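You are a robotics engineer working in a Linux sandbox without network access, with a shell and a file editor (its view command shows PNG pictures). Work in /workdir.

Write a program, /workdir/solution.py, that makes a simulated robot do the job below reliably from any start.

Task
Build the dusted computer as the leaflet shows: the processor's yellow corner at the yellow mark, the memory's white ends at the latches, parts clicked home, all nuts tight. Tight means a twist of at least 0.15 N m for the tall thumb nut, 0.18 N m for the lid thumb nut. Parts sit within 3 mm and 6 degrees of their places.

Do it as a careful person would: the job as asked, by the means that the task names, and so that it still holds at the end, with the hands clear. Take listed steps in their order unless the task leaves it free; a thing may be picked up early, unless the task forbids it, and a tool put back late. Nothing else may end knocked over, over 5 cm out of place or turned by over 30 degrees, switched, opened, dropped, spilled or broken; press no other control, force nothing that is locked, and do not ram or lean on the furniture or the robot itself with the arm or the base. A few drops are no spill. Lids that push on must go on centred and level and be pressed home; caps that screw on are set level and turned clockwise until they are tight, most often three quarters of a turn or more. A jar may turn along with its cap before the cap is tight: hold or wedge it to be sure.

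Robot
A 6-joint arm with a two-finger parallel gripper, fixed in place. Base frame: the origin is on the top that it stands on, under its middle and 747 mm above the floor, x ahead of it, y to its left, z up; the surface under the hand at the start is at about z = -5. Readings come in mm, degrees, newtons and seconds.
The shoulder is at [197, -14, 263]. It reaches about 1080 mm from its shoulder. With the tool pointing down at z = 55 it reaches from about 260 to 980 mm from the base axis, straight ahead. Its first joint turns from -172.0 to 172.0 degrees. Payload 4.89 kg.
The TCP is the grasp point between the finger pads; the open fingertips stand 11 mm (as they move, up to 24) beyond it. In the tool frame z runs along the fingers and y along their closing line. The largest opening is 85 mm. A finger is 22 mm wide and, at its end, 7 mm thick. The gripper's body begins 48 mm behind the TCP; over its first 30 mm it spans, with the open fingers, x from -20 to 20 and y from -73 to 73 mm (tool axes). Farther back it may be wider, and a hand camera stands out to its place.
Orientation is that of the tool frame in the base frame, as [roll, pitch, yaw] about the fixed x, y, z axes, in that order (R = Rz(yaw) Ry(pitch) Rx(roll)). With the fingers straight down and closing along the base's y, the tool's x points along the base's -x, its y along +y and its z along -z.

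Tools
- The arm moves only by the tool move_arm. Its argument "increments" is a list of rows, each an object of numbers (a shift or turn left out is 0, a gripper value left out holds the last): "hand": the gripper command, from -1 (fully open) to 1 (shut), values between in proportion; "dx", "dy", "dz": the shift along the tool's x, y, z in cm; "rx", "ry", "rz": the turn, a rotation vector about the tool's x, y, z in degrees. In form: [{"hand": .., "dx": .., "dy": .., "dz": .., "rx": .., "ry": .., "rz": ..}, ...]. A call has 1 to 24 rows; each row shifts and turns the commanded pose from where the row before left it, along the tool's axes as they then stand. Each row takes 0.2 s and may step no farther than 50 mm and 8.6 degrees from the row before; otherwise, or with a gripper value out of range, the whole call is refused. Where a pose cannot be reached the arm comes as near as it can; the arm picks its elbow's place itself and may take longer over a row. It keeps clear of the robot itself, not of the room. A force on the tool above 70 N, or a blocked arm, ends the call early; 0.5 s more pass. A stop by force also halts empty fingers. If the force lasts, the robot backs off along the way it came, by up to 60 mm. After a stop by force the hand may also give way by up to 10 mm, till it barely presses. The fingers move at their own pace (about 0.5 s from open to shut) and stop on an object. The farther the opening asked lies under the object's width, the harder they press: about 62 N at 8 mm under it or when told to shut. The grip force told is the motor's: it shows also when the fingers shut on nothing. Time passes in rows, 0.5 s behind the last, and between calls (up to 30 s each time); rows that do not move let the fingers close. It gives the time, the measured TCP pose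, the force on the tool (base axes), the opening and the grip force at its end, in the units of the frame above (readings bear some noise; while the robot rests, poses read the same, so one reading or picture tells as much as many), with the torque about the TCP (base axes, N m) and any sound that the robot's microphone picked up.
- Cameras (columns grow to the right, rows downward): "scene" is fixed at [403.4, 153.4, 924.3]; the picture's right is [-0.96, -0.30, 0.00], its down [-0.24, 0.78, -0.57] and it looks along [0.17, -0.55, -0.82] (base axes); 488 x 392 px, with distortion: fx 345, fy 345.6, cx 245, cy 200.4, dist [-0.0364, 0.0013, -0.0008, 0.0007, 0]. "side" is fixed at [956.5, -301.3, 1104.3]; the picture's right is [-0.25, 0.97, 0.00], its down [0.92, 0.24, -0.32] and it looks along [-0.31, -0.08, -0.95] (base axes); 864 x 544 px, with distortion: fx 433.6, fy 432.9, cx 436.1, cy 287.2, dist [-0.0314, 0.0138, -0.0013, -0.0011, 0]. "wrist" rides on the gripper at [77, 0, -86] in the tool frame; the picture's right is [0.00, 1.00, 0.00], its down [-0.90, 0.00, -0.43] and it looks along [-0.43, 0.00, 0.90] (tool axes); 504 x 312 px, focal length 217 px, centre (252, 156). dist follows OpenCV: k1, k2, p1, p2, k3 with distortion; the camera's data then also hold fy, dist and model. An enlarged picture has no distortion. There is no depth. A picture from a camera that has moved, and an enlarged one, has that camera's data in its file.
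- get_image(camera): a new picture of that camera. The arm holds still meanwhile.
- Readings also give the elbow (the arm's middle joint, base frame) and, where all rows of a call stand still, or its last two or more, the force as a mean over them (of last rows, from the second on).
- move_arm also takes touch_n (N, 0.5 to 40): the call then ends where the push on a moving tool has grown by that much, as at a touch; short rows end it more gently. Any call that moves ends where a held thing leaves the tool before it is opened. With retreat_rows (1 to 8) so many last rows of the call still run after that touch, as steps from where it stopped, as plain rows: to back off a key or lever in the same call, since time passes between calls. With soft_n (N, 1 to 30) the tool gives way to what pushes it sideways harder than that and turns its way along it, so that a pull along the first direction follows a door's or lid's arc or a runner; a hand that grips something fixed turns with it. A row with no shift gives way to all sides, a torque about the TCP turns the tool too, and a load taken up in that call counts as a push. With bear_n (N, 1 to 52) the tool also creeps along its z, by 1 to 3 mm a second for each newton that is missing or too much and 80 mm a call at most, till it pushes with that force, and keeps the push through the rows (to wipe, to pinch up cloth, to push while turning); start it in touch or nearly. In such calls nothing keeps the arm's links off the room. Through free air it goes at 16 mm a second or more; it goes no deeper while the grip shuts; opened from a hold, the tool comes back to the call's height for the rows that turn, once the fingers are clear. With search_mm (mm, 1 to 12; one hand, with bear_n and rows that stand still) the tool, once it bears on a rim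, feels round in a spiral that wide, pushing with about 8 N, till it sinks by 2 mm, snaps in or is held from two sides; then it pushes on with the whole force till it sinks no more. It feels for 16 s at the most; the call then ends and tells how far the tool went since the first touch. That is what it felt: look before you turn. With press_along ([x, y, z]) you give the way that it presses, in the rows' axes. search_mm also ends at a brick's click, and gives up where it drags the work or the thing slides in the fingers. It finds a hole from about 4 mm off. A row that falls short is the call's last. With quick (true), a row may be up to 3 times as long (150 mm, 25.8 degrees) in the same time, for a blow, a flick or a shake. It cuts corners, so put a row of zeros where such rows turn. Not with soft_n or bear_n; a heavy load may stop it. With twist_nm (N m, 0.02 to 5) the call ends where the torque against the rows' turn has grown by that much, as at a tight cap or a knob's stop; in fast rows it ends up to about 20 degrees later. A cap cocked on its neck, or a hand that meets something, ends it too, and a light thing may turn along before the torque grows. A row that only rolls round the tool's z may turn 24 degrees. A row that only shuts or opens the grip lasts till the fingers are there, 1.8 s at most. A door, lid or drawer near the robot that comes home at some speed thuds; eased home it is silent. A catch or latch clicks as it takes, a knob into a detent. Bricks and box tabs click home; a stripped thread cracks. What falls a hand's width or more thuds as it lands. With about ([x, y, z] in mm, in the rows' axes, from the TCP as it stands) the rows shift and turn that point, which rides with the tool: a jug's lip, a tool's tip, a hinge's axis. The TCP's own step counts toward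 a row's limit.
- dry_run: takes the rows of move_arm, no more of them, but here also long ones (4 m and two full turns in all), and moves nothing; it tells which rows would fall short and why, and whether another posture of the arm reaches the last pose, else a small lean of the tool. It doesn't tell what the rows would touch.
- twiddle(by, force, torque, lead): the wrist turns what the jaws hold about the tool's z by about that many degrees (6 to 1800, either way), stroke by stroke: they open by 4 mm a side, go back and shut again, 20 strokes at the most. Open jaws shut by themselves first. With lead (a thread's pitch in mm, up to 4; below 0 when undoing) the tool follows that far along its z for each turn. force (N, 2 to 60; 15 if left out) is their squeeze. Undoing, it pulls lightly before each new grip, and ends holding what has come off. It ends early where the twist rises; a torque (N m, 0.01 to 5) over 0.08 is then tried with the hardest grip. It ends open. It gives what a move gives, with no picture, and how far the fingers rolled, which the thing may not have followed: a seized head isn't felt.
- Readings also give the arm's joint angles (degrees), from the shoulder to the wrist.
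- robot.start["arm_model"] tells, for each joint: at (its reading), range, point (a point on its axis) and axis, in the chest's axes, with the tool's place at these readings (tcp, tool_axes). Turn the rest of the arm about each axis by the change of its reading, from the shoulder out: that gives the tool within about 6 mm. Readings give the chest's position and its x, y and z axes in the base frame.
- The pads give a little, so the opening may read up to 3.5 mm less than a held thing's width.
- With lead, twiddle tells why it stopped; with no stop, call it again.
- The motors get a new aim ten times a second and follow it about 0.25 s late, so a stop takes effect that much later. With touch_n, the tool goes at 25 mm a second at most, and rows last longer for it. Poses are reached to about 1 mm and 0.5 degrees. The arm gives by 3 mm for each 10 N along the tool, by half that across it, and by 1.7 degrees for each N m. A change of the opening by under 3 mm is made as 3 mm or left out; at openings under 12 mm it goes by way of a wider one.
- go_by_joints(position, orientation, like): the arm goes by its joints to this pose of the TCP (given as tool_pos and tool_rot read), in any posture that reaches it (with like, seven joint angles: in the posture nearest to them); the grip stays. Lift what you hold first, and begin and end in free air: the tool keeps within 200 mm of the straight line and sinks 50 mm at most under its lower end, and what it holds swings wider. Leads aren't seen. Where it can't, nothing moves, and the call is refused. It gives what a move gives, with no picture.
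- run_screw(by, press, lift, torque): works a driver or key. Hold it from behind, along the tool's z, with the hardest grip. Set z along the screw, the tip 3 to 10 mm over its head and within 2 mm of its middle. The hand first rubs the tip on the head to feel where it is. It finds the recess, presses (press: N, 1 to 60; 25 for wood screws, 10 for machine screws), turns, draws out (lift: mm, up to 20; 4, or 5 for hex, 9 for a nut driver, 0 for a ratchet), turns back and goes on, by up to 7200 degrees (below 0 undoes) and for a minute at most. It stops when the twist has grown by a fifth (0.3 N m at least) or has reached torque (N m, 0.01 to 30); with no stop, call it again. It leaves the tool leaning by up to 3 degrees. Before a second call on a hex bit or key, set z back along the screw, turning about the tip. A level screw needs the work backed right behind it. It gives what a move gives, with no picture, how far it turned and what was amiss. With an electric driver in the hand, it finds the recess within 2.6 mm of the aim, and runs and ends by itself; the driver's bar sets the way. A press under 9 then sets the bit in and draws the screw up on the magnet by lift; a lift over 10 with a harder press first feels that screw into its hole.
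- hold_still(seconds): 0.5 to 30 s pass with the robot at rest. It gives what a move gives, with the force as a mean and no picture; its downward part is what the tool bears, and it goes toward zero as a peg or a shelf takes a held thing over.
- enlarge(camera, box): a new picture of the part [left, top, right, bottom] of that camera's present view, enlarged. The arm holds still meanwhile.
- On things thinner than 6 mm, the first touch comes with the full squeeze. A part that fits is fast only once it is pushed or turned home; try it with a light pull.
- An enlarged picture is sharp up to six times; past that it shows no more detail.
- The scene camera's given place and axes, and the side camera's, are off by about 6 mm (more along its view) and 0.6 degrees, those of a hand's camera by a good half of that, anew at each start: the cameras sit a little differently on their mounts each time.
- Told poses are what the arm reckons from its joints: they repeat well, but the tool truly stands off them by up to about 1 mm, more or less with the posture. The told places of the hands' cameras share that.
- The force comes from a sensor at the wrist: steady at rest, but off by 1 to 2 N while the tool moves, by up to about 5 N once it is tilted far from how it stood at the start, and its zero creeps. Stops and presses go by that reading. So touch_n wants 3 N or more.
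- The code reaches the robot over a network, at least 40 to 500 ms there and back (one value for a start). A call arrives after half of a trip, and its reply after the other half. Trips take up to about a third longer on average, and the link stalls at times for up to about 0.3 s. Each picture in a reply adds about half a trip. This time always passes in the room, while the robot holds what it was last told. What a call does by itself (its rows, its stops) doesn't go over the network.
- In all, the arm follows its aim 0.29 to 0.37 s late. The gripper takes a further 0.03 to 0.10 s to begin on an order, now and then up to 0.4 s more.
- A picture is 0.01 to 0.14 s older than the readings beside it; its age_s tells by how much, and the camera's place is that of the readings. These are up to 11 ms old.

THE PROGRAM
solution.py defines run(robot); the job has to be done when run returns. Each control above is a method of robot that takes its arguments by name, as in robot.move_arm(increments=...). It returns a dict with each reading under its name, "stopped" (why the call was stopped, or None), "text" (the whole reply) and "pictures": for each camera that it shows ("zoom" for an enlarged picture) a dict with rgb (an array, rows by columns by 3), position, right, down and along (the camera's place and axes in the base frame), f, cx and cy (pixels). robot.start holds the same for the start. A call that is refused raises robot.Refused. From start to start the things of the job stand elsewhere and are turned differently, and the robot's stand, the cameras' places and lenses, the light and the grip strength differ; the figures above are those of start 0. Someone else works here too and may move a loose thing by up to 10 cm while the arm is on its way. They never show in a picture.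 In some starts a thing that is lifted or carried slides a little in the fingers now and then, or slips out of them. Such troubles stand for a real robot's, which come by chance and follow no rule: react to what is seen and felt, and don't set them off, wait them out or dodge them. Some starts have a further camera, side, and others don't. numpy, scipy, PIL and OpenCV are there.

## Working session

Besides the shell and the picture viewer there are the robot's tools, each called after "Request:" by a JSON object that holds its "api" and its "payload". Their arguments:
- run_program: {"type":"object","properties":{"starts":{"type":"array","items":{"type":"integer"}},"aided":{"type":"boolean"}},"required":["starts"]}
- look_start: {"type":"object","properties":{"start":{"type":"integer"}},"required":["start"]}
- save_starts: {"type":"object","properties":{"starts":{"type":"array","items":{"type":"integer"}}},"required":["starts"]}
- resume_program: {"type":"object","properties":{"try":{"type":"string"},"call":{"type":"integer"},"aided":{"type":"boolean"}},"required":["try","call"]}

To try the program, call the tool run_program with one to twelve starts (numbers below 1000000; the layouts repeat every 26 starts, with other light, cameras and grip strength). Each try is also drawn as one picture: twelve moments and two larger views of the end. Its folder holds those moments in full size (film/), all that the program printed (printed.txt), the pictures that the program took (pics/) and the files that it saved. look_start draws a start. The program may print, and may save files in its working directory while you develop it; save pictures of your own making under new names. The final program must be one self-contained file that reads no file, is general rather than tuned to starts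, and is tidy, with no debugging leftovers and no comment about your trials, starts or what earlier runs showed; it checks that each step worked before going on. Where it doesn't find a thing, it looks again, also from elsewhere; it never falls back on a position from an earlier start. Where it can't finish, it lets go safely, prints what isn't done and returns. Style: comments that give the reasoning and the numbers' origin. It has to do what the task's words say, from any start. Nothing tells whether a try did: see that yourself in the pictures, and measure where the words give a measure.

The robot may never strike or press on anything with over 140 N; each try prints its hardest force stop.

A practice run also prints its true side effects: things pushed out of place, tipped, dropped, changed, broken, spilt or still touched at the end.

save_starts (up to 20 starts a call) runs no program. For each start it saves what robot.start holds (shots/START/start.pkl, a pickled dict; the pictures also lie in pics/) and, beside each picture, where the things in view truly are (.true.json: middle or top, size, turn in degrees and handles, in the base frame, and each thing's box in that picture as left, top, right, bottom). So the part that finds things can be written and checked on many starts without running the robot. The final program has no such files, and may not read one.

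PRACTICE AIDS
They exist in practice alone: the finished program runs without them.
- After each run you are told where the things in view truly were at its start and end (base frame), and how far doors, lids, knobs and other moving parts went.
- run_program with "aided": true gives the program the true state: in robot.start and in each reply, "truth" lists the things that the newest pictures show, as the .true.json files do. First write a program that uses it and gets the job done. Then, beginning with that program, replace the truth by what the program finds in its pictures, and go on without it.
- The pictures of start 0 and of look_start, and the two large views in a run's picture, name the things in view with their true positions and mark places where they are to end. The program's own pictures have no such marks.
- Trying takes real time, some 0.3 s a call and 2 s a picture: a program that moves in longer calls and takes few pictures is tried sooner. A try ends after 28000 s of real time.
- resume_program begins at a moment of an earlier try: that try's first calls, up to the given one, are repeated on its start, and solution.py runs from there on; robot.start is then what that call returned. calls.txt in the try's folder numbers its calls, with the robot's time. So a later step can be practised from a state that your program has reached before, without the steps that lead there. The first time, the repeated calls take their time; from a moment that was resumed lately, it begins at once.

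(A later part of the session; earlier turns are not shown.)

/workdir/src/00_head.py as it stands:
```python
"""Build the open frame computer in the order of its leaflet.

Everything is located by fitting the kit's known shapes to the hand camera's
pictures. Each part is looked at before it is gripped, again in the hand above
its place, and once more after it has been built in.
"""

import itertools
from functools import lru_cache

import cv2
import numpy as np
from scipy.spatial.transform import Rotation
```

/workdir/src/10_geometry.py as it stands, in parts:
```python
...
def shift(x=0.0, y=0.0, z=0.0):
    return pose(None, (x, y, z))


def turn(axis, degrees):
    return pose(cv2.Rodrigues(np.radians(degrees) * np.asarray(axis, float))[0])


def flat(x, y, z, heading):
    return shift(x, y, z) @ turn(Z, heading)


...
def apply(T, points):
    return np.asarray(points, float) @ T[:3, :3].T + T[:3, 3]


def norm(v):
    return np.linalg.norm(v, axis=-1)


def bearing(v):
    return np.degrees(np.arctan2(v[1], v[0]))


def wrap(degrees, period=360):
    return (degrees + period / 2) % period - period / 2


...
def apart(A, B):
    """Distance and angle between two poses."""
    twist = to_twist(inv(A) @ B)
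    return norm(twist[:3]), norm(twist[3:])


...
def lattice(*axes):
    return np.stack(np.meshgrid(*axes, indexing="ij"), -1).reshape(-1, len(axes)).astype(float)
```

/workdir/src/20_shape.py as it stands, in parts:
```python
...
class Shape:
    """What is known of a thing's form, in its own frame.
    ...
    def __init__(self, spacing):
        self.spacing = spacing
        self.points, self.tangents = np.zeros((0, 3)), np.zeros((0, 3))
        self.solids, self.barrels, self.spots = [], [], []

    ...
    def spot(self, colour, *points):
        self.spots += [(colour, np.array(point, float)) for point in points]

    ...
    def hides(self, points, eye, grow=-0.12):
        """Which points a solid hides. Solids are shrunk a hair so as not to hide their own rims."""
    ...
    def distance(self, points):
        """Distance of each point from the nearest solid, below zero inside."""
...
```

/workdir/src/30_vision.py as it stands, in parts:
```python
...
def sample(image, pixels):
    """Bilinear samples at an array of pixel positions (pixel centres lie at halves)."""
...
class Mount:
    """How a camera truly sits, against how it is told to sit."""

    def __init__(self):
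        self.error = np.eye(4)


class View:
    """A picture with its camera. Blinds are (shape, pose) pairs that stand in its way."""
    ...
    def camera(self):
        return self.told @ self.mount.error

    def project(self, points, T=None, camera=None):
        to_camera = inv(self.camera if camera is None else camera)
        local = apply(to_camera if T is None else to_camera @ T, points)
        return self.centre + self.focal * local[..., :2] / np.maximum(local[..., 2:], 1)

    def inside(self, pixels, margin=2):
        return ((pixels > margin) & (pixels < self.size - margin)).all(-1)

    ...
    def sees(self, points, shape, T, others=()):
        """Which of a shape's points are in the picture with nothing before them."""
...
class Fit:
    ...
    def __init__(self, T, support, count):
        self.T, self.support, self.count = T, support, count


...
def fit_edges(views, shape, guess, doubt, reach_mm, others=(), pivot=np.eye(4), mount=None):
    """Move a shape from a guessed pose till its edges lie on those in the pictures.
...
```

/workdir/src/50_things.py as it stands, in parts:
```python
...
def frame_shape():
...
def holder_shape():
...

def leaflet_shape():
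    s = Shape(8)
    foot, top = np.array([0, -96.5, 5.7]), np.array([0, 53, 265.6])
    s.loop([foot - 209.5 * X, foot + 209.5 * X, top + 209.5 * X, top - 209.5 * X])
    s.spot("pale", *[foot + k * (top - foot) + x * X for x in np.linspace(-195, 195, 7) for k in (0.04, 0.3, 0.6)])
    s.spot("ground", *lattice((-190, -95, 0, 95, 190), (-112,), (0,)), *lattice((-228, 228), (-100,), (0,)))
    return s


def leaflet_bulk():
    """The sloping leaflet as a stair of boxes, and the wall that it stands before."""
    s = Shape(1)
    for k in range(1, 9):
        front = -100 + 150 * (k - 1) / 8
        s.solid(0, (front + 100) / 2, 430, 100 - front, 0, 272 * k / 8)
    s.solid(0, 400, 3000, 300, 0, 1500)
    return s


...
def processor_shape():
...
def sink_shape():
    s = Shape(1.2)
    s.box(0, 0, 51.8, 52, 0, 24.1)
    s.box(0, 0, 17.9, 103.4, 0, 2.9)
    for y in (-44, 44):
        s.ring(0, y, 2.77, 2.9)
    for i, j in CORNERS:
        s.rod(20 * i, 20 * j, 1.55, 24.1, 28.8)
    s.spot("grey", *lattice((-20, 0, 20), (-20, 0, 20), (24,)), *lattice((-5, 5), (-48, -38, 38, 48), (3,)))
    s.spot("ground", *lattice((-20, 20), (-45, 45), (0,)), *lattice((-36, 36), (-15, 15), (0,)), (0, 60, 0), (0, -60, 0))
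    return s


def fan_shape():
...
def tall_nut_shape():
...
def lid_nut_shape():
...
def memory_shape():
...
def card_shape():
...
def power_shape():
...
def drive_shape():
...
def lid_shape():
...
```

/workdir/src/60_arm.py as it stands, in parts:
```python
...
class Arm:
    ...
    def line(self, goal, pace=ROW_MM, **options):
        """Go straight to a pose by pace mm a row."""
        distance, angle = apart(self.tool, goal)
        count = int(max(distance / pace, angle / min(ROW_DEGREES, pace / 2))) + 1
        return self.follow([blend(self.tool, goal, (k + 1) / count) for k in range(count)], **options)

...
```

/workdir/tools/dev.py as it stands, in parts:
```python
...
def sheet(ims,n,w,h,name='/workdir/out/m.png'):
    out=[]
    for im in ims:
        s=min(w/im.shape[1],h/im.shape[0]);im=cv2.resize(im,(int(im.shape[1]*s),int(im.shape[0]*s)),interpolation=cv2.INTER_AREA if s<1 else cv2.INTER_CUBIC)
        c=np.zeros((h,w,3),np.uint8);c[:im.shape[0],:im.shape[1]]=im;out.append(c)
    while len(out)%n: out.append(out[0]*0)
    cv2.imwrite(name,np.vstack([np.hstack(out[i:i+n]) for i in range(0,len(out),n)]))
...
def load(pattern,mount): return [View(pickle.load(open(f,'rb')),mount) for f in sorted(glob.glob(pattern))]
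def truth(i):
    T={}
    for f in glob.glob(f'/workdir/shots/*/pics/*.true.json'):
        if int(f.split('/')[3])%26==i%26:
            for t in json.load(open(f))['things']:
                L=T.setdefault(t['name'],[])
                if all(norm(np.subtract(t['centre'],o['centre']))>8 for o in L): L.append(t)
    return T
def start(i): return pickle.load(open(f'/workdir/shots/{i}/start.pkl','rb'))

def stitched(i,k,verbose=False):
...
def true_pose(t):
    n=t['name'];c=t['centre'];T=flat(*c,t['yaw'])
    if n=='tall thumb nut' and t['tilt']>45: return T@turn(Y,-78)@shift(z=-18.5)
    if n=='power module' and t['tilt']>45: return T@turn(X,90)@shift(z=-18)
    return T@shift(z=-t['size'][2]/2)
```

View /workdir/out/m.png

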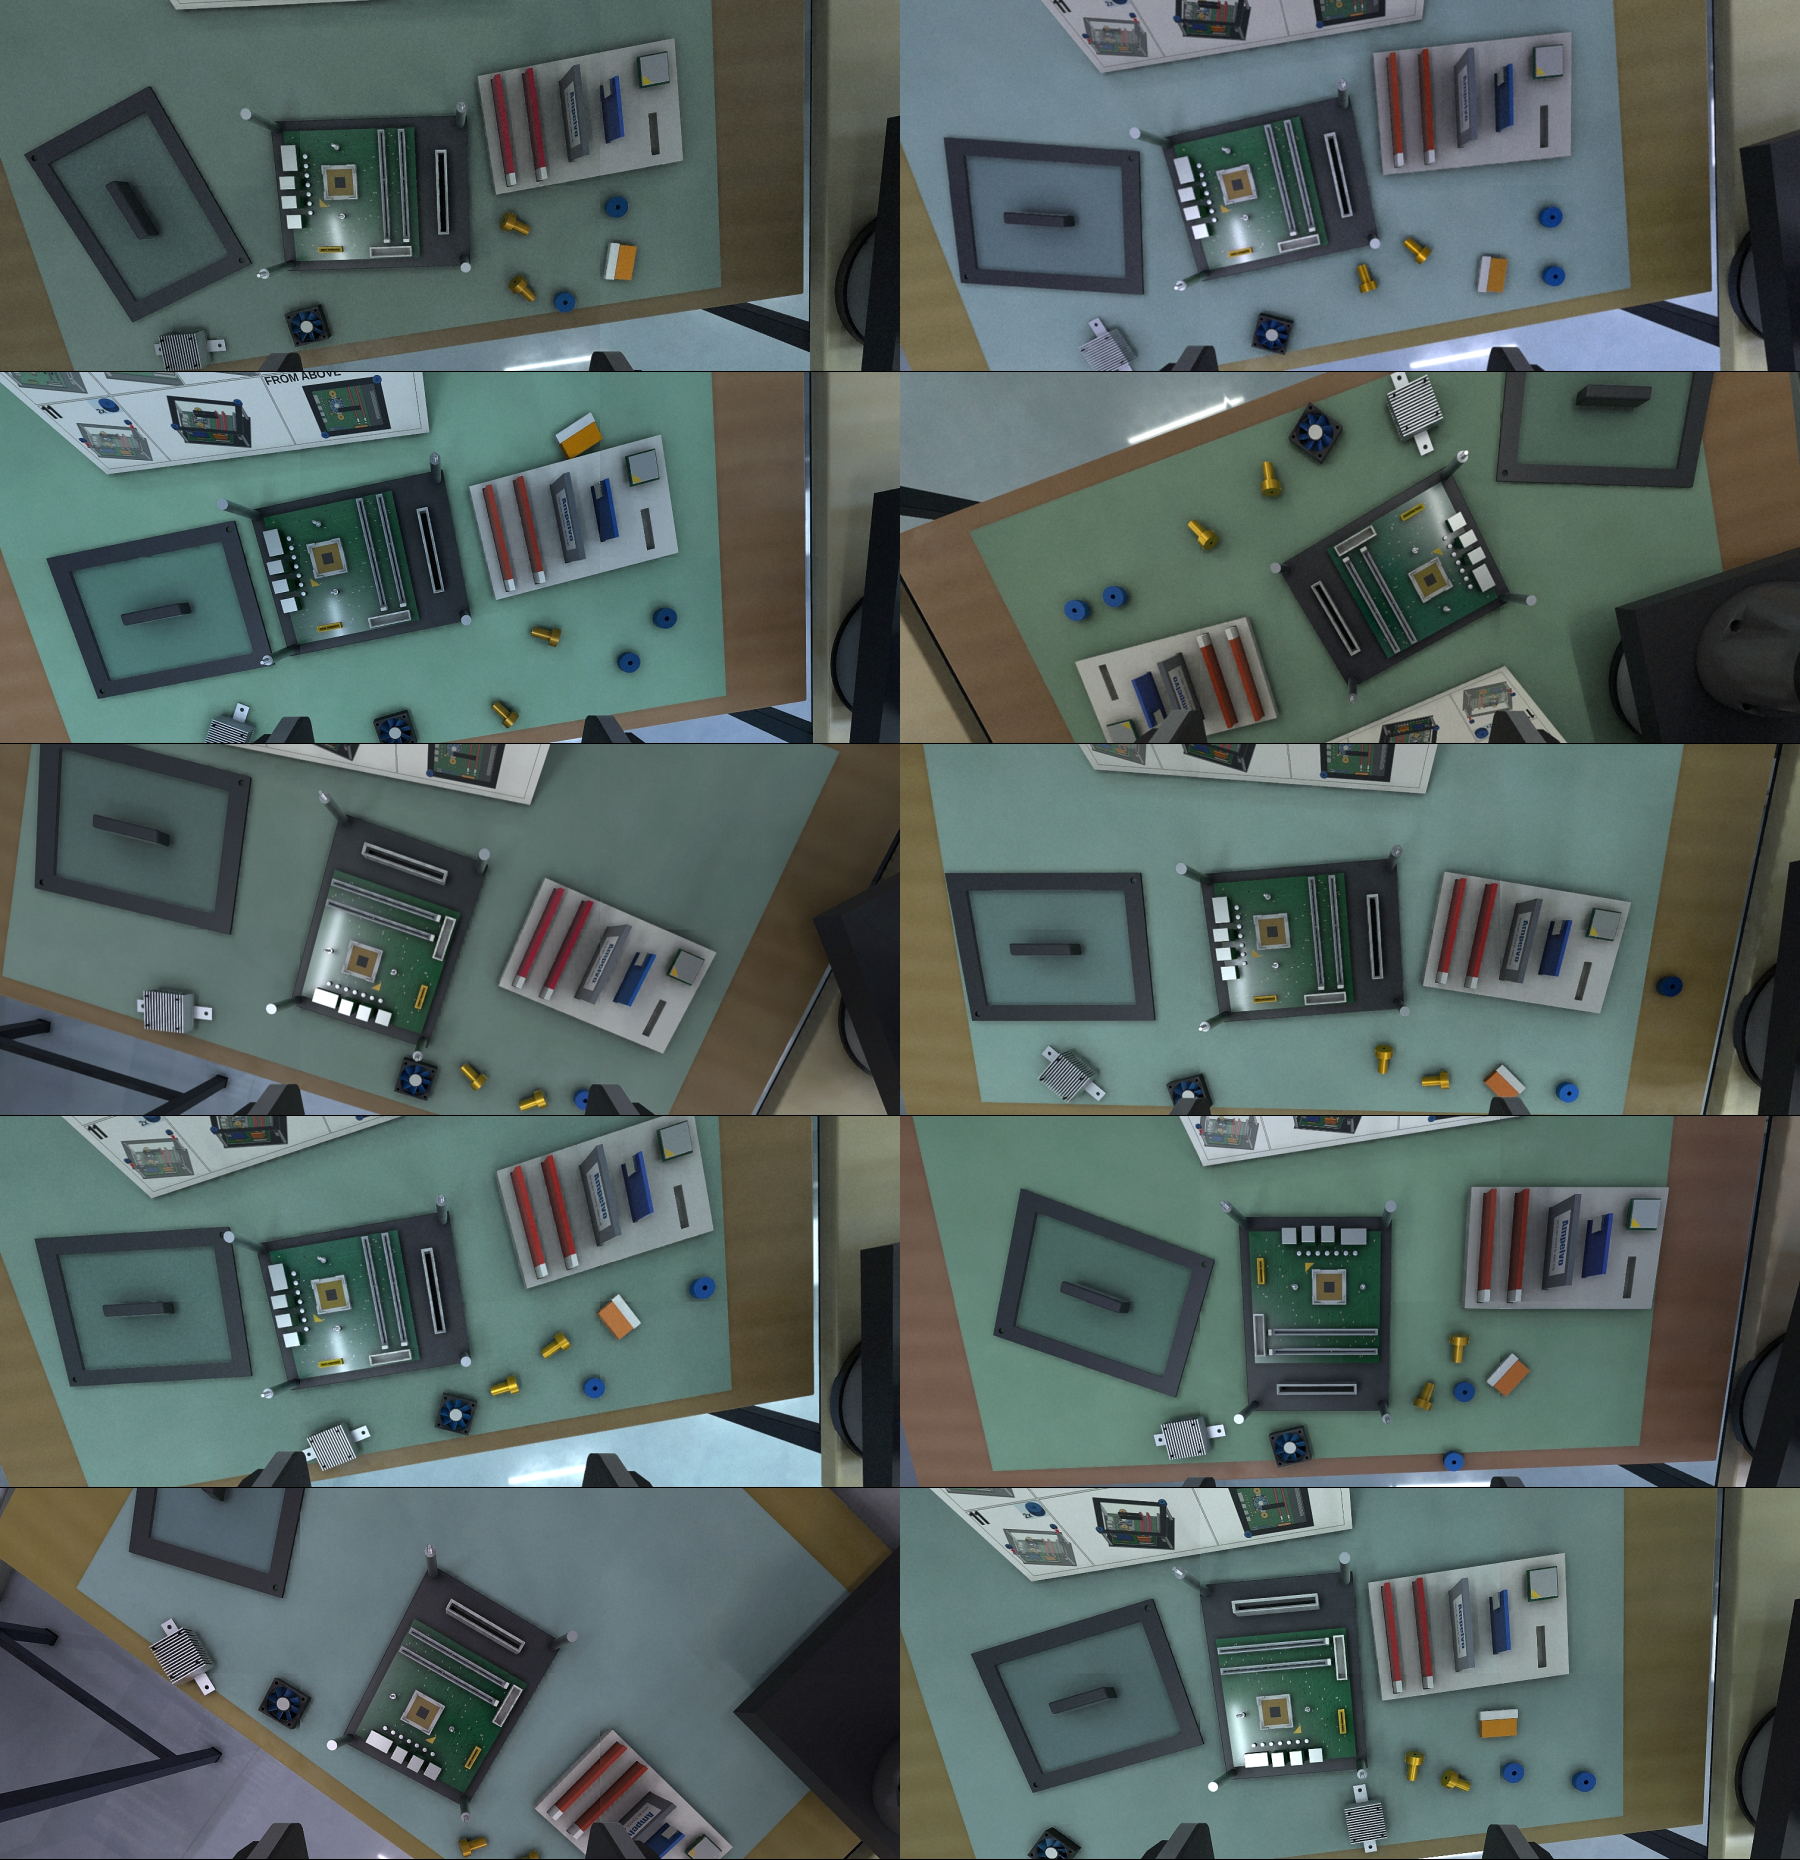

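```bash
cd /workdir && cat > tools/col.py <<'E'
exec(open('/workdir/tools/dev.py').read())
SH={'computer frame':frame_shape(),'cooling fan':fan_shape(),'heat sink':sink_shape(),'lid thumb nut':lid_nut_shape(),'parts holder':holder_shape(),'power module':power_shape(),'tall thumb nut':tall_nut_shape(),'window lid':lid_shape(),'processor':processor_shape(),'memory stick':memory_shape(),'network card':card_shape(),'solid state drive':drive_shape()}
D={};S={}
for i in (1,3,6,8,11,17,18,20,24,25):
  for k in range(3):
    p=stitched(i,k);v=View(p,Mount());L=np.log(cv2.GaussianBlur(v.rgb.astype(np.float32),(0,0),1)+4);med=np.median(L.mean(2));done=[]
    for t in p['truth']:
        if t['name'] not in SH or t['centre'] in done: continue
        done.append(t['centre']);s=SH[t['name']]
        f=fit_edges([v],s,true_pose(t),(6,6,6,1,1,1),7)
        S.setdefault(t['name'],[]).append(f.support)
        if f.support<.5: continue
        P=np.array([q for c,q in s.spots]);seen=v.sees(P,s,f.T);c=sample(L,v.project(P,f.T))
        for (n,q),ok,l in zip(s.spots,seen,c):
            if ok: D.setdefault((n,t['name']),[]).append((l[0]-l[1],l[2]-l[1],l.mean()-med))
for k in sorted(D): print(k,len(D[k]),*np.percentile(D[k],(10,50,90),axis=0).T)
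for k in S: print(k,np.percentile(S[k],(0,10,50,90)))
E
python3 tools/col.py
```

```text
('blue', 'lid thumb nut') 292 [-1.08 -0.85 -0.66] [0.52 0.6  0.73] [-0.89 -0.53 -0.24]
('blue', 'network card') 147 [-0.6  -0.34 -0.22] [0.39 0.51 0.65] [-1.05 -0.73 -0.3 ]
('dark', 'computer frame') 330 [-0.15 -0.09 -0.01] [0.04 0.09 0.15] [-0.91 -0.68 -0.41]
('dark', 'cooling fan') 203 [-0.16 -0.07  0.01] [0.03 0.08 0.15] [-1.09 -0.82 -0.63]
('dark', 'window lid') 282 [-0.15 -0.09 -0.02] [0.07 0.11 0.18] [-0.74 -0.6  -0.45]
('gold', 'computer frame') 120 [0.04 0.1  0.16] [-0.58 -0.4  -0.33] [-0.43 -0.24 -0.1 ]
('gold', 'processor') 51 [0.06 0.09 0.22] [-1.24 -1.02 -0.56] [-0.22 -0.08  0.07]
('gold', 'tall thumb nut') 610 [0.   0.15 0.24] [-1.33 -1.01 -0.49] [-0.76 -0.44  0.08]
('green', 'computer frame') 330 [-0.76 -0.5  -0.2 ] [-0.27 -0.17 -0.02] [-0.81 -0.5   0.07]
('green', 'processor') 108 [-0.62 -0.33 -0.1 ] [-0.22 -0.09  0.06] [-1.17 -0.77 -0.08]
('grey', 'heat sink') 213 [-0.12 -0.08 -0.  ] [0.01 0.06 0.1 ] [-0.14  0.48  0.76]
('grey', 'network card') 60 [-0.21 -0.1  -0.03] [-0.04  0.03  0.27] [-0.86 -0.29  0.  ]
('grey', 'solid state drive') 174 [-0.14 -0.09 -0.02] [0.03 0.08 0.15] [-0.82 -0.45 -0.15]
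('ground', 'cooling fan') 102 [-0.28 -0.2  -0.12] [-0.16 -0.04  0.08] [-0.26 -0.15 -0.01]
('ground', 'heat sink') 156 [-0.28 -0.22  0.02] [-0.17 -0.05  0.05] [-0.2  -0.03  0.12]
('ground', 'lid thumb nut') 294 [-0.28 -0.22  0.03] [-0.15 -0.04  0.08] [-0.29 -0.11  0.03]
('ground', 'power module') 87 [-0.26 -0.21 -0.11] [-0.1  -0.05  0.07] [-0.29 -0.12  0.01]
('ground', 'tall thumb nut') 458 [-0.28 -0.21 -0.15] [-0.16 -0.04  0.06] [-0.44 -0.18 -0.03]
('ground', 'window lid') 87 [-0.33 -0.25 -0.19] [-0.06 -0.01  0.1 ] [-0.19 -0.09 -0.03]
('orange', 'power module') 148 [0.25 0.39 0.47] [-1.04 -0.57 -0.35] [-0.48 -0.2   0.01]
('pale', 'computer frame') 119 [-0.13 -0.09 -0.02] [-0.01  0.04  0.1 ] [0.27 0.58 0.9 ]
('pale', 'cooling fan') 130 [-0.12 -0.07  0.01] [-0.03  0.03  0.09] [0.22 0.42 0.55]
('pale', 'memory stick') 177 [-0.12 -0.07 -0.01] [-0.03  0.02  0.08] [-0.11  0.3   0.56]
('pale', 'power module') 66 [-0.1  -0.08 -0.02] [0.01 0.02 0.09] [0.29 0.47 0.59]
('pale', 'processor') 65 [-0.13 -0.09 -0.02] [0.01 0.05 0.1 ] [-0.04  0.08  0.24]
('pale', 'solid state drive') 100 [-0.12 -0.06 -0.  ] [0.01 0.03 0.11] [-0.35  0.01  0.27]
('red', 'memory stick') 517 [0.33 0.82 1.13] [-0.29 -0.01  0.16] [-0.83 -0.61 -0.39]
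computer frame [0.55 0.88 0.89 0.92]
processor [0.   0.   0.71 0.86]
heat sink [0.   0.   0.61 0.85]
window lid [0.   0.   0.85 0.97]
tall thumb nut [0.31 0.56 0.87 0.95]
cooling fan [0.   0.48 0.85 0.91]
memory stick [0.3  0.85 0.95 0.97]
network card [0.   0.   0.87 0.92]
power module [0.   0.   0.86 0.99]
solid state drive [0.42 0.51 0.78 0.9 ]
lid thumb nut [0.   0.   0.92 0.98]
```

```bash
cd /workdir && python3 - <<'E'
import re
p='src/30_vision.py';s=open(p).read()
s=s.replace('''    """How a camera truly sits, against how it is told to sit."""

    def __init__(self):
        self.error = np.eye(4)
''','''    """How a camera truly sits against how it is told to, and how bright the mat is to it."""

    def __init__(self):
        self.error = np.eye(4)
        self.light = None
''')
s=s.replace('''    def project(self, points''','''    @cached_property
    def hues(self):
        """For each pixel the logarithms of red / green, blue / green and brightness / the mat's."""
        logs = np.log(cv2.GaussianBlur(self.rgb.astype(np.float32), (0, 0), 1) + 4)
        light = float(np.log((self.mount.light or np.median(self.rgb)) + 4))
        return np.dstack([logs[..., 0] - logs[..., 1], logs[..., 2] - logs[..., 1], logs.mean(2) - light])

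    def project(self, points''',1)
s+='''# The ranges of View.hues that each colour covers under changing light.
COLOURS = {
    "blue": ((-1.6, -0.22), (0.38, 1.2), (-1.4, 0.3)),
    "dark": ((-0.18, 0.04), (-0.02, 0.2), (-3.0, -0.5)),
    "gold": ((-0.02, 0.28), (-2.5, -0.6), (-1.0, 0.8)),
    "green": ((-1.3, -0.42), (-0.4, 0.0), (-1.3, 0.0)),
    "grey": ((-0.14, 0.04), (-0.02, 0.16), (-0.9, 1.5)),
    "orange": ((0.25, 0.8), (-1.8, -0.33), (-0.7, 0.5)),
    "pale": ((-0.14, 0.04), (-0.05, 0.13), (0.05, 2.0)),
    "red": ((0.45, 1.8), (-0.6, 0.3), (-1.3, 0.2)),
}
HUE_BLUR = np.float32([0.1, 0.13, 0.25])


def likeness(hues, colour):
    """From 1 inside a colour's ranges down to 0 well outside; "not ..." is the reverse."""
    if colour.startswith("not "):
        return 1 - likeness(hues, colour[4:])
    low, high = np.float32(COLOURS[colour]).T
    beyond = (hues - np.clip(hues, low, high)) / HUE_BLUR
    return np.exp(-np.einsum("...k,...k", beyond, beyond))


def colour_score(views, shape, T, others=()):
    """How well a shape's visible spots have their colours: the geometric mean over its colours."""
    scores = []
    for colour, points in shape.spots.items():
        hues = np.vstack([sample(view.hues, view.project(points[view.sees(points, shape, T, others)], T))
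                          for view in views])
        if len(hues):
            scores.append(likeness(hues, colour).mean())
    return np.prod(scores) ** (1 / len(scores)) if scores else 0.0


def colour_search(view, shape, rest, period, middle, radius, most):
    """The poses on a level plane, within a radius of a middle, where the spots match best.

    rest is how the thing lies on the plane, and period the turn after which it looks the same.
    """
    spots = {colour: apply(rest, points) for colour, points in shape.spots.items()}
    extent = max(norm(points[:, :2]).max() for points in spots.values())
    step = np.clip(extent / 20, 1.5, 4)
    inner, rim = int(radius / step) + 1, int(extent / step) + 2
    corner, side = middle[:2] - (inner + rim) * step, 2 * inner + 1
    lens = np.array([[view.focal, 0, view.centre[0] - 0.5], [0, view.focal, view.centre[1] - 0.5], [0, 0, 1]])

    @lru_cache(maxsize=None)
    def picture(colour):
        return likeness(view.hues, colour)

    @lru_cache(maxsize=None)
    def from_above(colour, height):
        plane = np.array([[step, 0, corner[0]], [0, step, corner[1]], [0, 0, middle[2] + height], [0, 0, 1]])
        return cv2.warpPerspective(picture(colour), lens @ inv(view.camera)[:3] @ plane, (side + 2 * rim,) * 2,
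                                   flags=cv2.INTER_LINEAR | cv2.WARP_INVERSE_MAP)

    best, best_heading = np.zeros((2, side, side), np.float32)
    for heading in np.linspace(0, period, int(np.radians(period) * extent / step / 1.5) + 1, endpoint=False):
        score = 1
        for colour, points in spots.items():
            cells = np.rint(apply(turn(Z, heading), points) / step).astype(int)
            score = score * sum(from_above(colour, k * step)[rim + j:, rim + i:][:side, :side]
                                for i, j, k in cells) / len(cells)
        best_heading[score > best] = heading
        best = np.maximum(best, score)
    found = []
    while len(found) < most and best.max() > 0.3 ** len(spots):
        j, i = np.unravel_index(best.argmax(), best.shape)
        found.append(flat(*(corner + step * (rim + np.array([i, j]))), middle[2], best_heading[j, i]) @ rest)
        cv2.circle(best, (int(i), int(j)), int(extent / step / 4), 0, -1)
    return found


def sightings(view, shape, rest, period, middle, radius, others=(), most=8):
    """Fits of a shape in a view, each with a merit made of its colours and its edges, best first."""
    fits = []
    for guess in colour_search(view, shape, rest, period, np.asarray(middle, float), radius, most):
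        fit = fit_edges([view], shape, guess, (4, 4, 1, 0.1, 0.1, 8), 4, others, inv(rest))
        whole = len(shape.points) - shape.hides(shape.points, apply(inv(fit.T), view.camera[:3, 3])).sum()
        fit.merit = fit.support * min(1, fit.count / (0.7 * whole)) * colour_score([view], shape, fit.T, others)
        fits.append(fit)
    return sorted(fits, key=lambda fit: -fit.merit)


'''
s=s.replace("self.T, self.support, self.count = T, support, count","self.T, self.support, self.count, self.merit = T, support, count, 0.0")
open(p,'w').write(s)
p='src/20_shape.py';s=open(p).read()
s=s.replace("self.solids, self.barrels, self.spots = [], [], []","self.solids, self.barrels, self.spots = [], [], {}")
s=s.replace("self.spots += [(colour, np.array(point, float)) for point in points]","self.spots[colour] = np.array([*self.spots.get(colour, ()), *points], float)")
open(p,'w').write(s)
p='src/00_head.py';s=open(p).read()
s=s.replace("import lru_cache","import cached_property, lru_cache")
open(p,'w').write(s)
p='src/50_things.py';s=open(p).read()
for c in ('pale','pale','dark','gold','blue','orange','dark'): s=s.replace('"ground"','"not %s"'%c,1)
s=s.replace('s.spot("grey", *lattice((-20, 0, 20), (-20, 0, 20), (24,))','s.spot("pale", *lattice((-20, 0, 20), (-16, 0, 16), (24.1,))')
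open(p,'w').write(s)
E
cat > tools/det.py <<'E'
exec(open('/workdir/tools/dev.py').read())
I=np.eye(4)
SH={'computer frame':(frame_shape(),I,360),'leaflet':(leaflet_shape(),I,360),'cooling fan':(fan_shape(),I,90),'heat sink':(sink_shape(),I,180),'lid thumb nut':(lid_nut_shape(),I,1),'parts holder':(holder_shape(),I,360),'power module':(power_shape(),shift(z=5)@turn(X,90)@shift(z=-18),360),'tall thumb nut':(tall_nut_shape(),shift(z=10.7)@turn(Y,-78)@shift(z=-18.5),360),'window lid':(lid_shape(),I,180)}
names=[n for n in SH if len(sys.argv)<2 or any(a in n for a in sys.argv[1:])]
R={n:([],[],[]) for n in names}
for i in (1,3,6,8,11,17,18,20,24,25):
  for k in range(3):
    p=stitched(i,k);v=View(p,Mount());F=true_pose(truth(i)['computer frame'][0])
    for n in names:
        t0=time.time();fits=sightings(v,*SH[n],F[:3,3],700);R[n][2].append(time.time()-t0)
        T={tuple(t['centre']):true_pose(t) for t in p['truth'] if t['name']==n}
        good=lambda f,P:norm(f.T[:2,3]-P[:2,3])<16 and (SH[n][2]==1 or abs(wrap(bearing((f.T@inv(SH[n][1]))[:3,0])-bearing((P@inv(SH[n][1]))[:3,0]),SH[n][2]))<8)
        for P in T.values():
            vis=v.inside(v.project(SH[n][0].points,P),20).mean()
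            if vis>(.3 if n=='leaflet' else .95): R[n][0].append((round(max([f.merit for f in fits if good(f,P)],default=0),2),i,k))
        R[n][1].append((round(max([f.merit for f in fits if not any(good(f,P) for P in T.values())],default=0),2),i,k))
for n in names: print(n,'%.1fs'%np.mean(R[n][2]),len(R[n][0]),'true',*['%.2f(%d,%d)'%x for x in sorted(R[n][0])[:4]],'med %.2f'%np.median([x[0] for x in R[n][0]]),'false',*['%.2f(%d,%d)'%x for x in sorted(R[n][1])[-3:]])
E
python3 tools/det.py
```

```text
computer frame 1.2s 26 true 0.08(3,0) 0.08(11,1) 0.09(24,1) 0.10(1,0) med 0.39 false 0.13(8,2) 0.13(25,1) 0.14(8,1)
leaflet 0.4s 0 true med nan false 0.45(24,1) 0.52(6,0) 0.53(20,1)
cooling fan 0.3s 19 true 0.00(20,0) 0.43(11,1) 0.44(11,0) 0.69(20,2) med 0.87 false 0.57(20,0) 0.60(1,2) 0.63(24,2)
heat sink 0.3s 10 true 0.00(11,2) 0.00(17,2) 0.00(24,0) 0.00(24,2) med 0.17 false 0.30(17,2) 0.32(18,1) 0.32(20,1)
lid thumb nut 0.1s 38 true 0.81(17,2) 0.89(3,0) 0.89(11,0) 0.91(1,0) med 0.94 false 0.39(17,2) 0.40(17,1) 0.43(24,2)
parts holder 0.3s 0 true med nan false 0.86(6,2) 0.87(1,1) 0.90(17,0)
power module 0.8s 19 true 0.72(6,2) 0.74(18,0) 0.77(3,0) 0.77(3,2) med 0.84 false 0.46(25,0) 0.53(25,2) 0.65(17,0)
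tall thumb nut 0.9s 57 true 0.35(20,1) 0.36(11,0) 0.39(24,0) 0.43(11,1) med 0.83 false 0.43(6,0) 0.44(6,2) 0.46(25,0)
window lid 0.3s 8 true 0.31(1,2) 0.50(18,2) 0.54(17,2) 0.70(24,0) med 0.71 false 0.37(24,0) 0.37(25,2) 0.39(24,1)
numpy/_core/fromnumeric.py:3860: RuntimeWarning: Mean of empty slice.
  return _methods._mean(a, axis=axis, dtype=dtype,
numpy/_core/_methods.py:144: RuntimeWarning: invalid value encountered in scalar divide
  ret = ret.dtype.type(ret / rcount)
```

```bash
cd /workdir && cat > /tmp/a.py <<'E'
exec(open('/workdir/tools/dev.py').read())
s=frame_shape()
for i in range(28):
    st=start(i);F=true_pose(truth(i)['computer frame'][0]);o=[]
    for c in ('scene','side','wrist'):
        v=View(st['pictures'][c],Mount());fits=sightings(v,s,np.eye(4),360,(60,0,-5),950)
        o.append(' '.join('%s%.2f'%('*' if apart(f.T,F)[0]<40 and apart(f.T,F)[1]<15 else '~' if apart(f.T,F)[0]<150 else '',f.merit) for f in fits[:3]))
    print(i,int(norm(F[:2,3]-st['tool_pos'][:2])),int(st['tool_pos'][2]),' | '.join(o))
p=pickle.load(open('runs/008_start1/scenez.pkl','rb'));q=pickle.load(open('runs/008_start1/scene.pkl','rb'))
for x in p,q: print({k:v for k,v in x.items() if k in('f','cx','cy','along','position')},x['rgb'].shape)
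E
python3 /tmp/a.py
```

```text
0 451 306 ~0.14 ~0.13 ~0.13 | *0.31 ~0.18 ~0.13 | ~0.20 ~0.18 ~0.17
1 464 329 ~0.18 *0.16 ~0.15 | *0.31 ~0.15 ~0.14 | 
2 178 293 ~0.13 ~0.10 ~0.09 | *0.24 ~0.11 ~0.10 | ~0.11 ~0.10 *0.10
3 477 240 ~0.16 ~0.16 ~0.11 | *0.15 ~0.14 ~0.13 | 
4 190 299 *0.15 ~0.12 ~0.09 | *0.36 ~0.09 ~0.09 | *0.34 ~0.09 ~0.06
5 444 284 *0.15 ~0.09 | *0.39 ~0.12 ~0.10 | ~0.17 ~0.16 ~0.14
6 534 249 *0.15 ~0.13 ~0.11 | *0.19 ~0.11 ~0.10 | 
7 331 268 *0.12 ~0.11 ~0.08 | *0.48 ~0.10 ~0.09 | 0.07 0.07 0.05
8 456 253 *0.41 ~0.11 ~0.11 | *0.40 ~0.10 ~0.09 | 
9 283 309 *0.26 ~0.13 ~0.11 | *0.65 ~0.11 ~0.09 | *0.24 ~0.11 ~0.09
10 326 334 *0.19 ~0.14 ~0.11 | *0.45 ~0.09 ~0.08 | *0.34 ~0.10 ~0.09
11 306 321 ~0.18 ~0.16 ~0.15 | *0.19 ~0.13 ~0.10 | *0.17 ~0.12 ~0.10
12 203 258 ~0.16 ~0.14 *0.05 | ~0.16 ~0.15 ~0.10 | ~0.12 ~0.12 ~0.11
13 325 303 *0.20 ~0.07 ~0.01 | *0.49 ~0.13 ~0.12 | ~0.11 ~0.11 ~0.07
14 431 294 ~0.13 *0.11 ~0.07 | *0.27 ~0.07 ~0.07 | ~0.15 *0.13 ~0.11
15 524 303 *0.28 ~0.12 ~0.09 | *0.73 ~0.16 ~0.10 | *0.19 ~0.09 ~0.07
16 263 241 ~0.18 ~0.15 *0.15 | *0.57 ~0.09 ~0.09 | *0.16 ~0.08 ~0.08
17 515 288 *0.12 ~0.09 ~0.06 | ~0.13 ~0.11 ~0.10 | ~0.18 *0.13 ~0.12
18 514 311 *0.17 ~0.12 ~0.10 | *0.52 ~0.09 ~0.09 | *0.35 ~0.17 ~0.17
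19 538 320 ~0.23 ~0.16 ~0.14 | *0.20 ~0.16 ~0.15 | 
20 348 346 ~0.08 *0.07 ~0.00 | *0.24 ~0.11 ~0.10 | ~0.09 ~0.09 ~0.09
21 537 270 ~0.23 ~0.19 ~0.16 | *0.76 ~0.12 ~0.12 | ~0.16 ~0.13 ~0.11
22 311 246 *0.44 ~0.14 ~0.13 | *0.80 ~0.13 ~0.12 | ~0.13 ~0.13 *0.12
23 422 267 *0.18 ~0.17 ~0.12 | *0.45 ~0.14 ~0.13 | *0.14 ~0.10 ~0.09
24 289 265 *0.11 ~0.07 ~0.06 | *0.30 ~0.12 ~0.11 | *0.26 ~0.16 ~0.13
25 311 245 ~0.17 *0.15 ~0.15 | *0.23 ~0.12 ~0.11 | *0.20 ~0.19 ~0.14
26 373 302 *0.03 | *0.33 ~0.11 ~0.10 | ~0.15 ~0.12 ~0.11
27 493 237 *0.11 ~0.07 | *0.32 ~0.10 ~0.08 | 
{'position': array([1606.7,  576.9,  947.3]), 'along': array([-0.6 , -0.53, -0.6 ]), 'f': 1446.7, 'cx': 261.1, 'cy': 128.6} (392, 488, 3)
{'position': array([1606.7,  576.9,  947.3]), 'along': array([-0.6 , -0.53, -0.6 ]), 'f': 509.8, 'cx': 245.0, 'cy': 200.4} (392, 488, 3)
```

```bash
cd /workdir && cat > /tmp/a.py <<'E'
exec(open('/workdir/tools/dev.py').read())
ims=[]
def crop(v,P,r=70):
    c=v.project(P[:3,3]).astype(int);im=np.pad(v.rgb,((r,r),(r,r),(0,0)))[c[1]:c[1]+2*r,c[0]:c[0]+2*r,::-1];return np.clip(im*1.5,0,255).astype(np.uint8)
for n,L in (('heat sink',[(11,2),(17,2),(24,0),(24,2),(20,2),(18,0)]),('cooling fan',[(20,0),(11,1),(11,0)]),('tall thumb nut',[(20,1),(11,0),(24,0),(11,1)])):
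  for i,k in L:
    p=stitched(i,k);v=View(p,Mount())
    for t in truth(i)[n]:
        P=true_pose(t)
        if v.inside(v.project(P[:3,3])): ims.append(crop(v,P))
sheet(ims,6,220,220)
print({t['name'] for t in p['truth']})
E
python3 /tmp/a.py
```

```text
{'tall thumb nut', 'cooling fan', 'heat sink', 'processor', 'solid state drive', 'window lid', 'lid thumb nut', 'power module', 'network card', 'memory stick', 'computer frame'}
```

View /workdir/out/m.png

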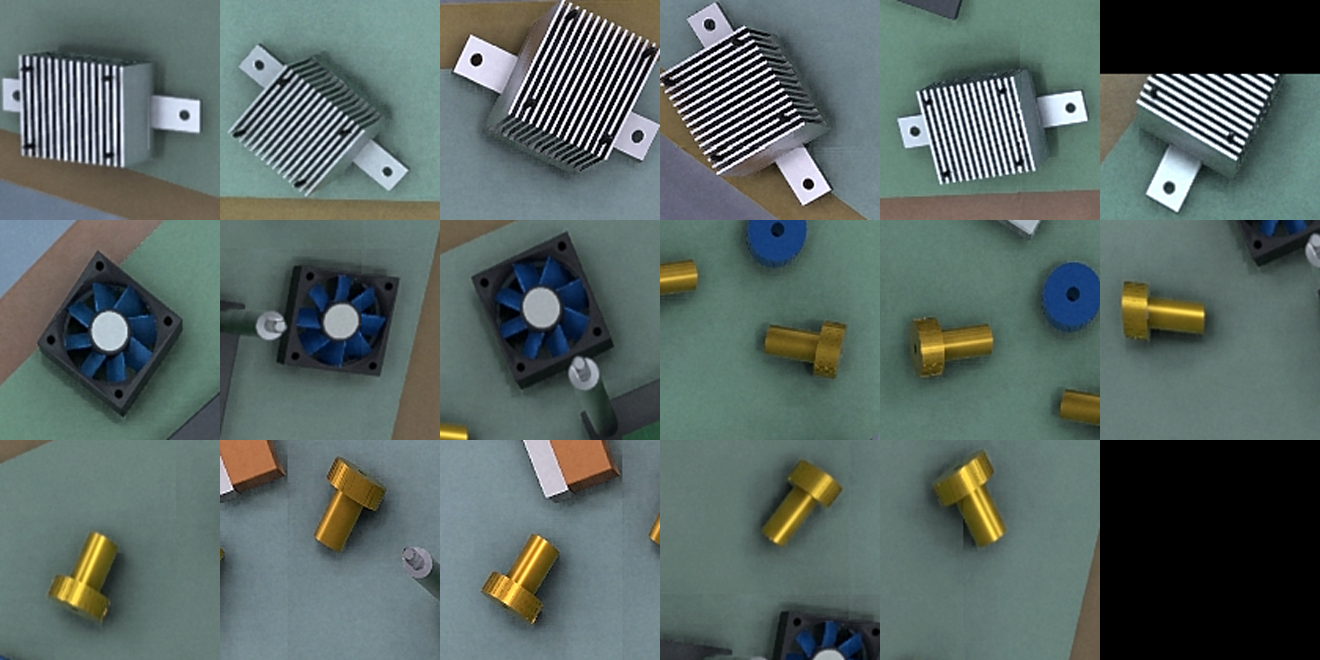

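```bash
cd /workdir && python3 - <<'E'
import re
p='src/30_vision.py';s=open(p).read()
a=s.index('    @cached_property');b=s.index('    def project(')
s=s[:a]+'''    @cached_property
    def hues(self):
        """For each pixel the logarithms of red / green, blue / green and brightness / the mat's,
        and how much that brightness varies within a few millimetres."""
        logs = np.log(cv2.GaussianBlur(self.rgb.astype(np.float32), (0, 0), 0.8) + 4)
        bright = logs.mean(2) - float(np.log((self.mount.light or np.median(self.rgb)) + 4))
        width = 2 * self.focal / max(self.told[2, 3], 100)
        ripple = cv2.GaussianBlur(abs(bright - cv2.GaussianBlur(bright, (0, 0), width / 2)), (0, 0), 1.5 * width)
        return np.dstack([logs[..., 0] - logs[..., 1], logs[..., 2] - logs[..., 1], bright, ripple])

'''+s[b:]
s=s.replace('''    low, high = np.float32(COLOURS[colour]).T
    beyond = (hues - np.clip(hues, low, high)) / HUE_BLUR
''','''    if colour == "striped":
        return np.clip(hues[..., 3] / 0.08 - 0.4, 0, 1)
    low, high = np.float32(COLOURS[colour]).T
    beyond = (hues[..., :3] - np.clip(hues[..., :3], low, high)) / HUE_BLUR
''')
s=s.replace('''    fits = []
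    for guess in colour_search''','''    fits, reach = [], 3 + np.ptp(shape.points) / 60
    for guess in colour_search''')
s=s.replace("(4, 4, 1, 0.1, 0.1, 8), 4, others","(6, 6, 2, 0.1, 0.1, 10), reach, others")
open(p,'w').write(s)
p='src/50_things.py';s=open(p).read()
def spots(fn,new):
    global s
    a=s.index('    s.spot(',s.index('def '+fn));b=s.index('    return s',a)
    s=s[:a]+new+s[b:]
spots('frame_shape','''    s.spot("green", *lattice((-8, 4), (-55, -20, 20, 50, 80), (16,)), *lattice((-70, -55), (-55, -30, 60, 80), (16,)),
           *lattice((-104, -85, -30), (-79, -55), (16,)), *lattice((31, 56), (-40, 70), (16,)))
    s.spot("dark", *lattice((67, 124), (-70, -25, 25, 70), (8,)), *lattice((-95, -30, 30, 95), (-95, 95), (8,)),
           *lattice((-125,), (-70, -50, 75), (8,)))
    s.spot("not dark", *lattice((-136, 136), (-70, 0, 70), (4,)), *lattice((-95, 0, 95), (-106, 106), (4,)))
    s.spot("grey", (-101, -31, 32), (-101, -6, 42), (-101, 18, 42), (-101, 44, 28), (-101, 58, 28))
''')
spots('sink_shape','''    s.spot("striped", *lattice((-20, 0, 20), (-20, 0, 20), (24.1,)))
    s.spot("pale", *lattice((-6, 6), (-49, -43, -37, 37, 43, 49), (3,)))
    s.spot("not striped", *lattice((-25, 25), (-45, 45), (0,)), *lattice((-42, 42), (-15, 15), (12,)))
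''')
spots('fan_shape','''    s.spot("pale", (0, 0, 14), *lattice((-4.5, 4.5), (-4.5, 4.5), (14,)))
    s.spot("blue", *lattice((-14, 14), (-6, 6), (11,)), *lattice((-6, 6), (-14, 14), (11,)))
    s.spot("dark", *lattice((-22, 22), (-15, 15, -22, 22), (14,)), *lattice((-15, 15), (-22, 22), (14,)))
    s.spot("not dark", *lattice((-31, 31), (-10, 0, 10), (7,)), *lattice((-10, 0, 10), (-31, 31), (7,)))
'''.replace('(11,)','(13.8,)'))
spots('tall_nut_shape','''    s.spot("gold", *lattice((3,), (-4.5, 0, 4.5), (2, 10, 20)), *lattice((3,), (-10, 0, 10), (28, 35)))
    s.spot("not gold", *lattice((0,), (-11, 11), (2, 9, 16)), *lattice((0,), (-5, 5), (-6, 45)),
           *lattice((0,), (-17, 17), (31,)))
''')
open(p,'w').write(s)
p='src/30_vision.py';s=open(p).read()
s=s.replace('''        hues = np.vstack([sample(view.hues, view.project(points[view.sees(points, shape, T, others)], T))
                          for view in views])
''','''        # Spots inside a thing stand for its whole body, which cannot hide them.
        body = shape if shape.distance(points).min() > -1 else Shape(1)
        hues = np.vstack([sample(view.hues, view.project(points[view.sees(points, body, T, others)], T))
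                          for view in views])
''')
open(p,'w').write(s)
E
sed -i "s/for t in p\['truth'\] if t/for t in p['truth']+(truth(i).get(n,[]) if n in('leaflet','parts holder') else []) if t/" tools/det.py; python3 tools/det.py 2>/dev/null
```

```text
computer frame 1.6s 26 true 0.68(1,0) 0.68(3,0) 0.69(11,1) 0.70(1,2) med 0.79 false 0.23(3,0) 0.24(3,1) 0.25(25,2)
leaflet 0.4s 5 true 0.00(3,0) 0.00(3,1) 0.00(3,2) 0.00(20,0) med 0.00 false 0.47(18,0) 0.50(6,0) 0.55(6,2)
cooling fan 0.4s 19 true 0.35(20,0) 0.36(18,1) 0.37(20,1) 0.38(18,0) med 0.64 false 0.51(20,1) 0.53(18,2) 0.54(20,2)
heat sink 0.3s 10 true 0.57(24,0) 0.59(11,2) 0.69(17,2) 0.70(24,2) med 0.81 false 0.35(24,0) 0.37(11,2) 0.41(24,2)
lid thumb nut 0.1s 38 true 0.83(17,2) 0.89(3,0) 0.89(11,0) 0.90(3,0) med 0.94 false 0.38(17,2) 0.40(17,1) 0.42(24,2)
parts holder 0.3s 7 true 0.72(3,2) 0.77(11,0) 0.82(11,2) 0.86(6,2) med 0.86 false 0.92(17,2) 0.96(24,0) 0.98(18,2)
power module 0.8s 19 true 0.75(18,0) 0.76(6,2) 0.77(3,0) 0.79(3,2) med 0.86 false 0.46(25,0) 0.54(25,2) 0.65(17,0)
tall thumb nut 2.0s 57 true 0.60(11,1) 0.68(24,1) 0.72(18,1) 0.73(18,2) med 0.86 false 0.45(1,2) 0.49(6,0) 0.50(6,2)
window lid 0.3s 8 true 0.60(18,2) 0.65(3,2) 0.67(17,2) 0.86(20,2) med 0.86 false 0.37(24,0) 0.38(24,1) 0.47(1,2)
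```

```bash
cd /workdir && python3 - <<'E'
p='src/50_things.py';s=open(p).read()
s=s.replace('''    s.spot("blue", *lattice((-14, 14), (-6, 6), (13.8,)), *lattice((-6, 6), (-14, 14), (13.8,)))
''','''    s.spot("not pale", *lattice((-12, 12), (-6, 6), (14,)), *lattice((-6, 6), (-12, 12), (14,)))
''')
a=s.index('def leaflet_shape');b=s.index('def leaflet_bulk')
s=s[:a]+'''def leaflet_shape():
    """The lowest quarter of the sloping sheet, which is what a view from above the work shows."""
    s = Shape(4)
    foot, top = np.array([0, -96.5, 5.7]), np.array([0, -59.1, 70.7])
    s.line(foot - 209.5 * X, foot + 209.5 * X)
    for x in (-209.5, 209.5):
        s.line(foot + x * X, top + x * X)
    s.spot("pale", *[foot + k * (top - foot) + x * X for x in np.linspace(-204, 204, 7) for k in (0.06, 0.3)])
    s.spot("not pale", *lattice((-190, -95, 0, 95, 190), (-106,), (0,)),
           *[foot + k * (top - foot) + x * X for x in (-219, 219) for k in (0.1, 0.4)])
    return s


'''+s[b:]
open(p,'w').write(s)
E
python3 tools/det.py fan 2>/dev/null; cat > /tmp/a.py <<'E'
exec(open('/workdir/tools/dev.py').read())
ims=[];s=leaflet_shape()
for i in (1,3,6,8,11,17,18,20,24,25):
  o=[]
  for k in range(3):
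    p=stitched(i,k);v=View(p,Mount());F=true_pose(truth(i)['computer frame'][0])
    fits=sightings(v,s,np.eye(4),360,F[:3,3],600)
    o+=['%.2f(%d,%d,%d)'%(f.merit,*f.T[:2,3],bearing(f.T[:3,0])) for f in fits[:1]]
  print(i,[(t['centre'],t['yaw']) for t in truth(i).get('leaflet',[])],*o)
E
python3 /tmp/a.py
```

```text
cooling fan 0.4s 19 true 0.48(1,1) 0.51(20,2) 0.56(24,0) 0.70(3,1) med 0.84 false 0.29(25,0) 0.31(24,2) 0.31(25,1)
1 [] 0.57(478,123,3) 0.30(517,-390,94) 0.65(487,128,4)
3 [([640.0, -615.0, 124.0], 171.0)] 0.63(529,-188,172) 0.22(611,-644,-132) 0.65(526,-187,172)
6 [] 0.93(873,-437,-177) 0.60(770,-555,-87) 0.95(881,-434,-177)
8 [] 0.65(633,641,-90) 0.49(656,264,-37) 0.41(199,668,85)
11 [] 0.43(364,-287,128) 0.60(765,-115,-48) 0.42(358,-294,128)
17 [] 0.64(492,220,-5) 0.71(710,197,-5) 0.41(462,-173,166)
18 [] 0.88(779,-575,-175) 0.21(509,-569,90) 0.55(496,59,-1)
20 [([688.0, -393.0, 128.0], -169.0)] 0.59(459,222,5) 0.90(692,-393,-168) 0.73(451,228,5)
24 [] 0.75(459,-510,93) 0.60(445,-363,93) 0.65(797,-657,-33)
25 [] 0.79(874,-399,-173) 0.75(668,222,5) 0.76(876,-403,-173)
```

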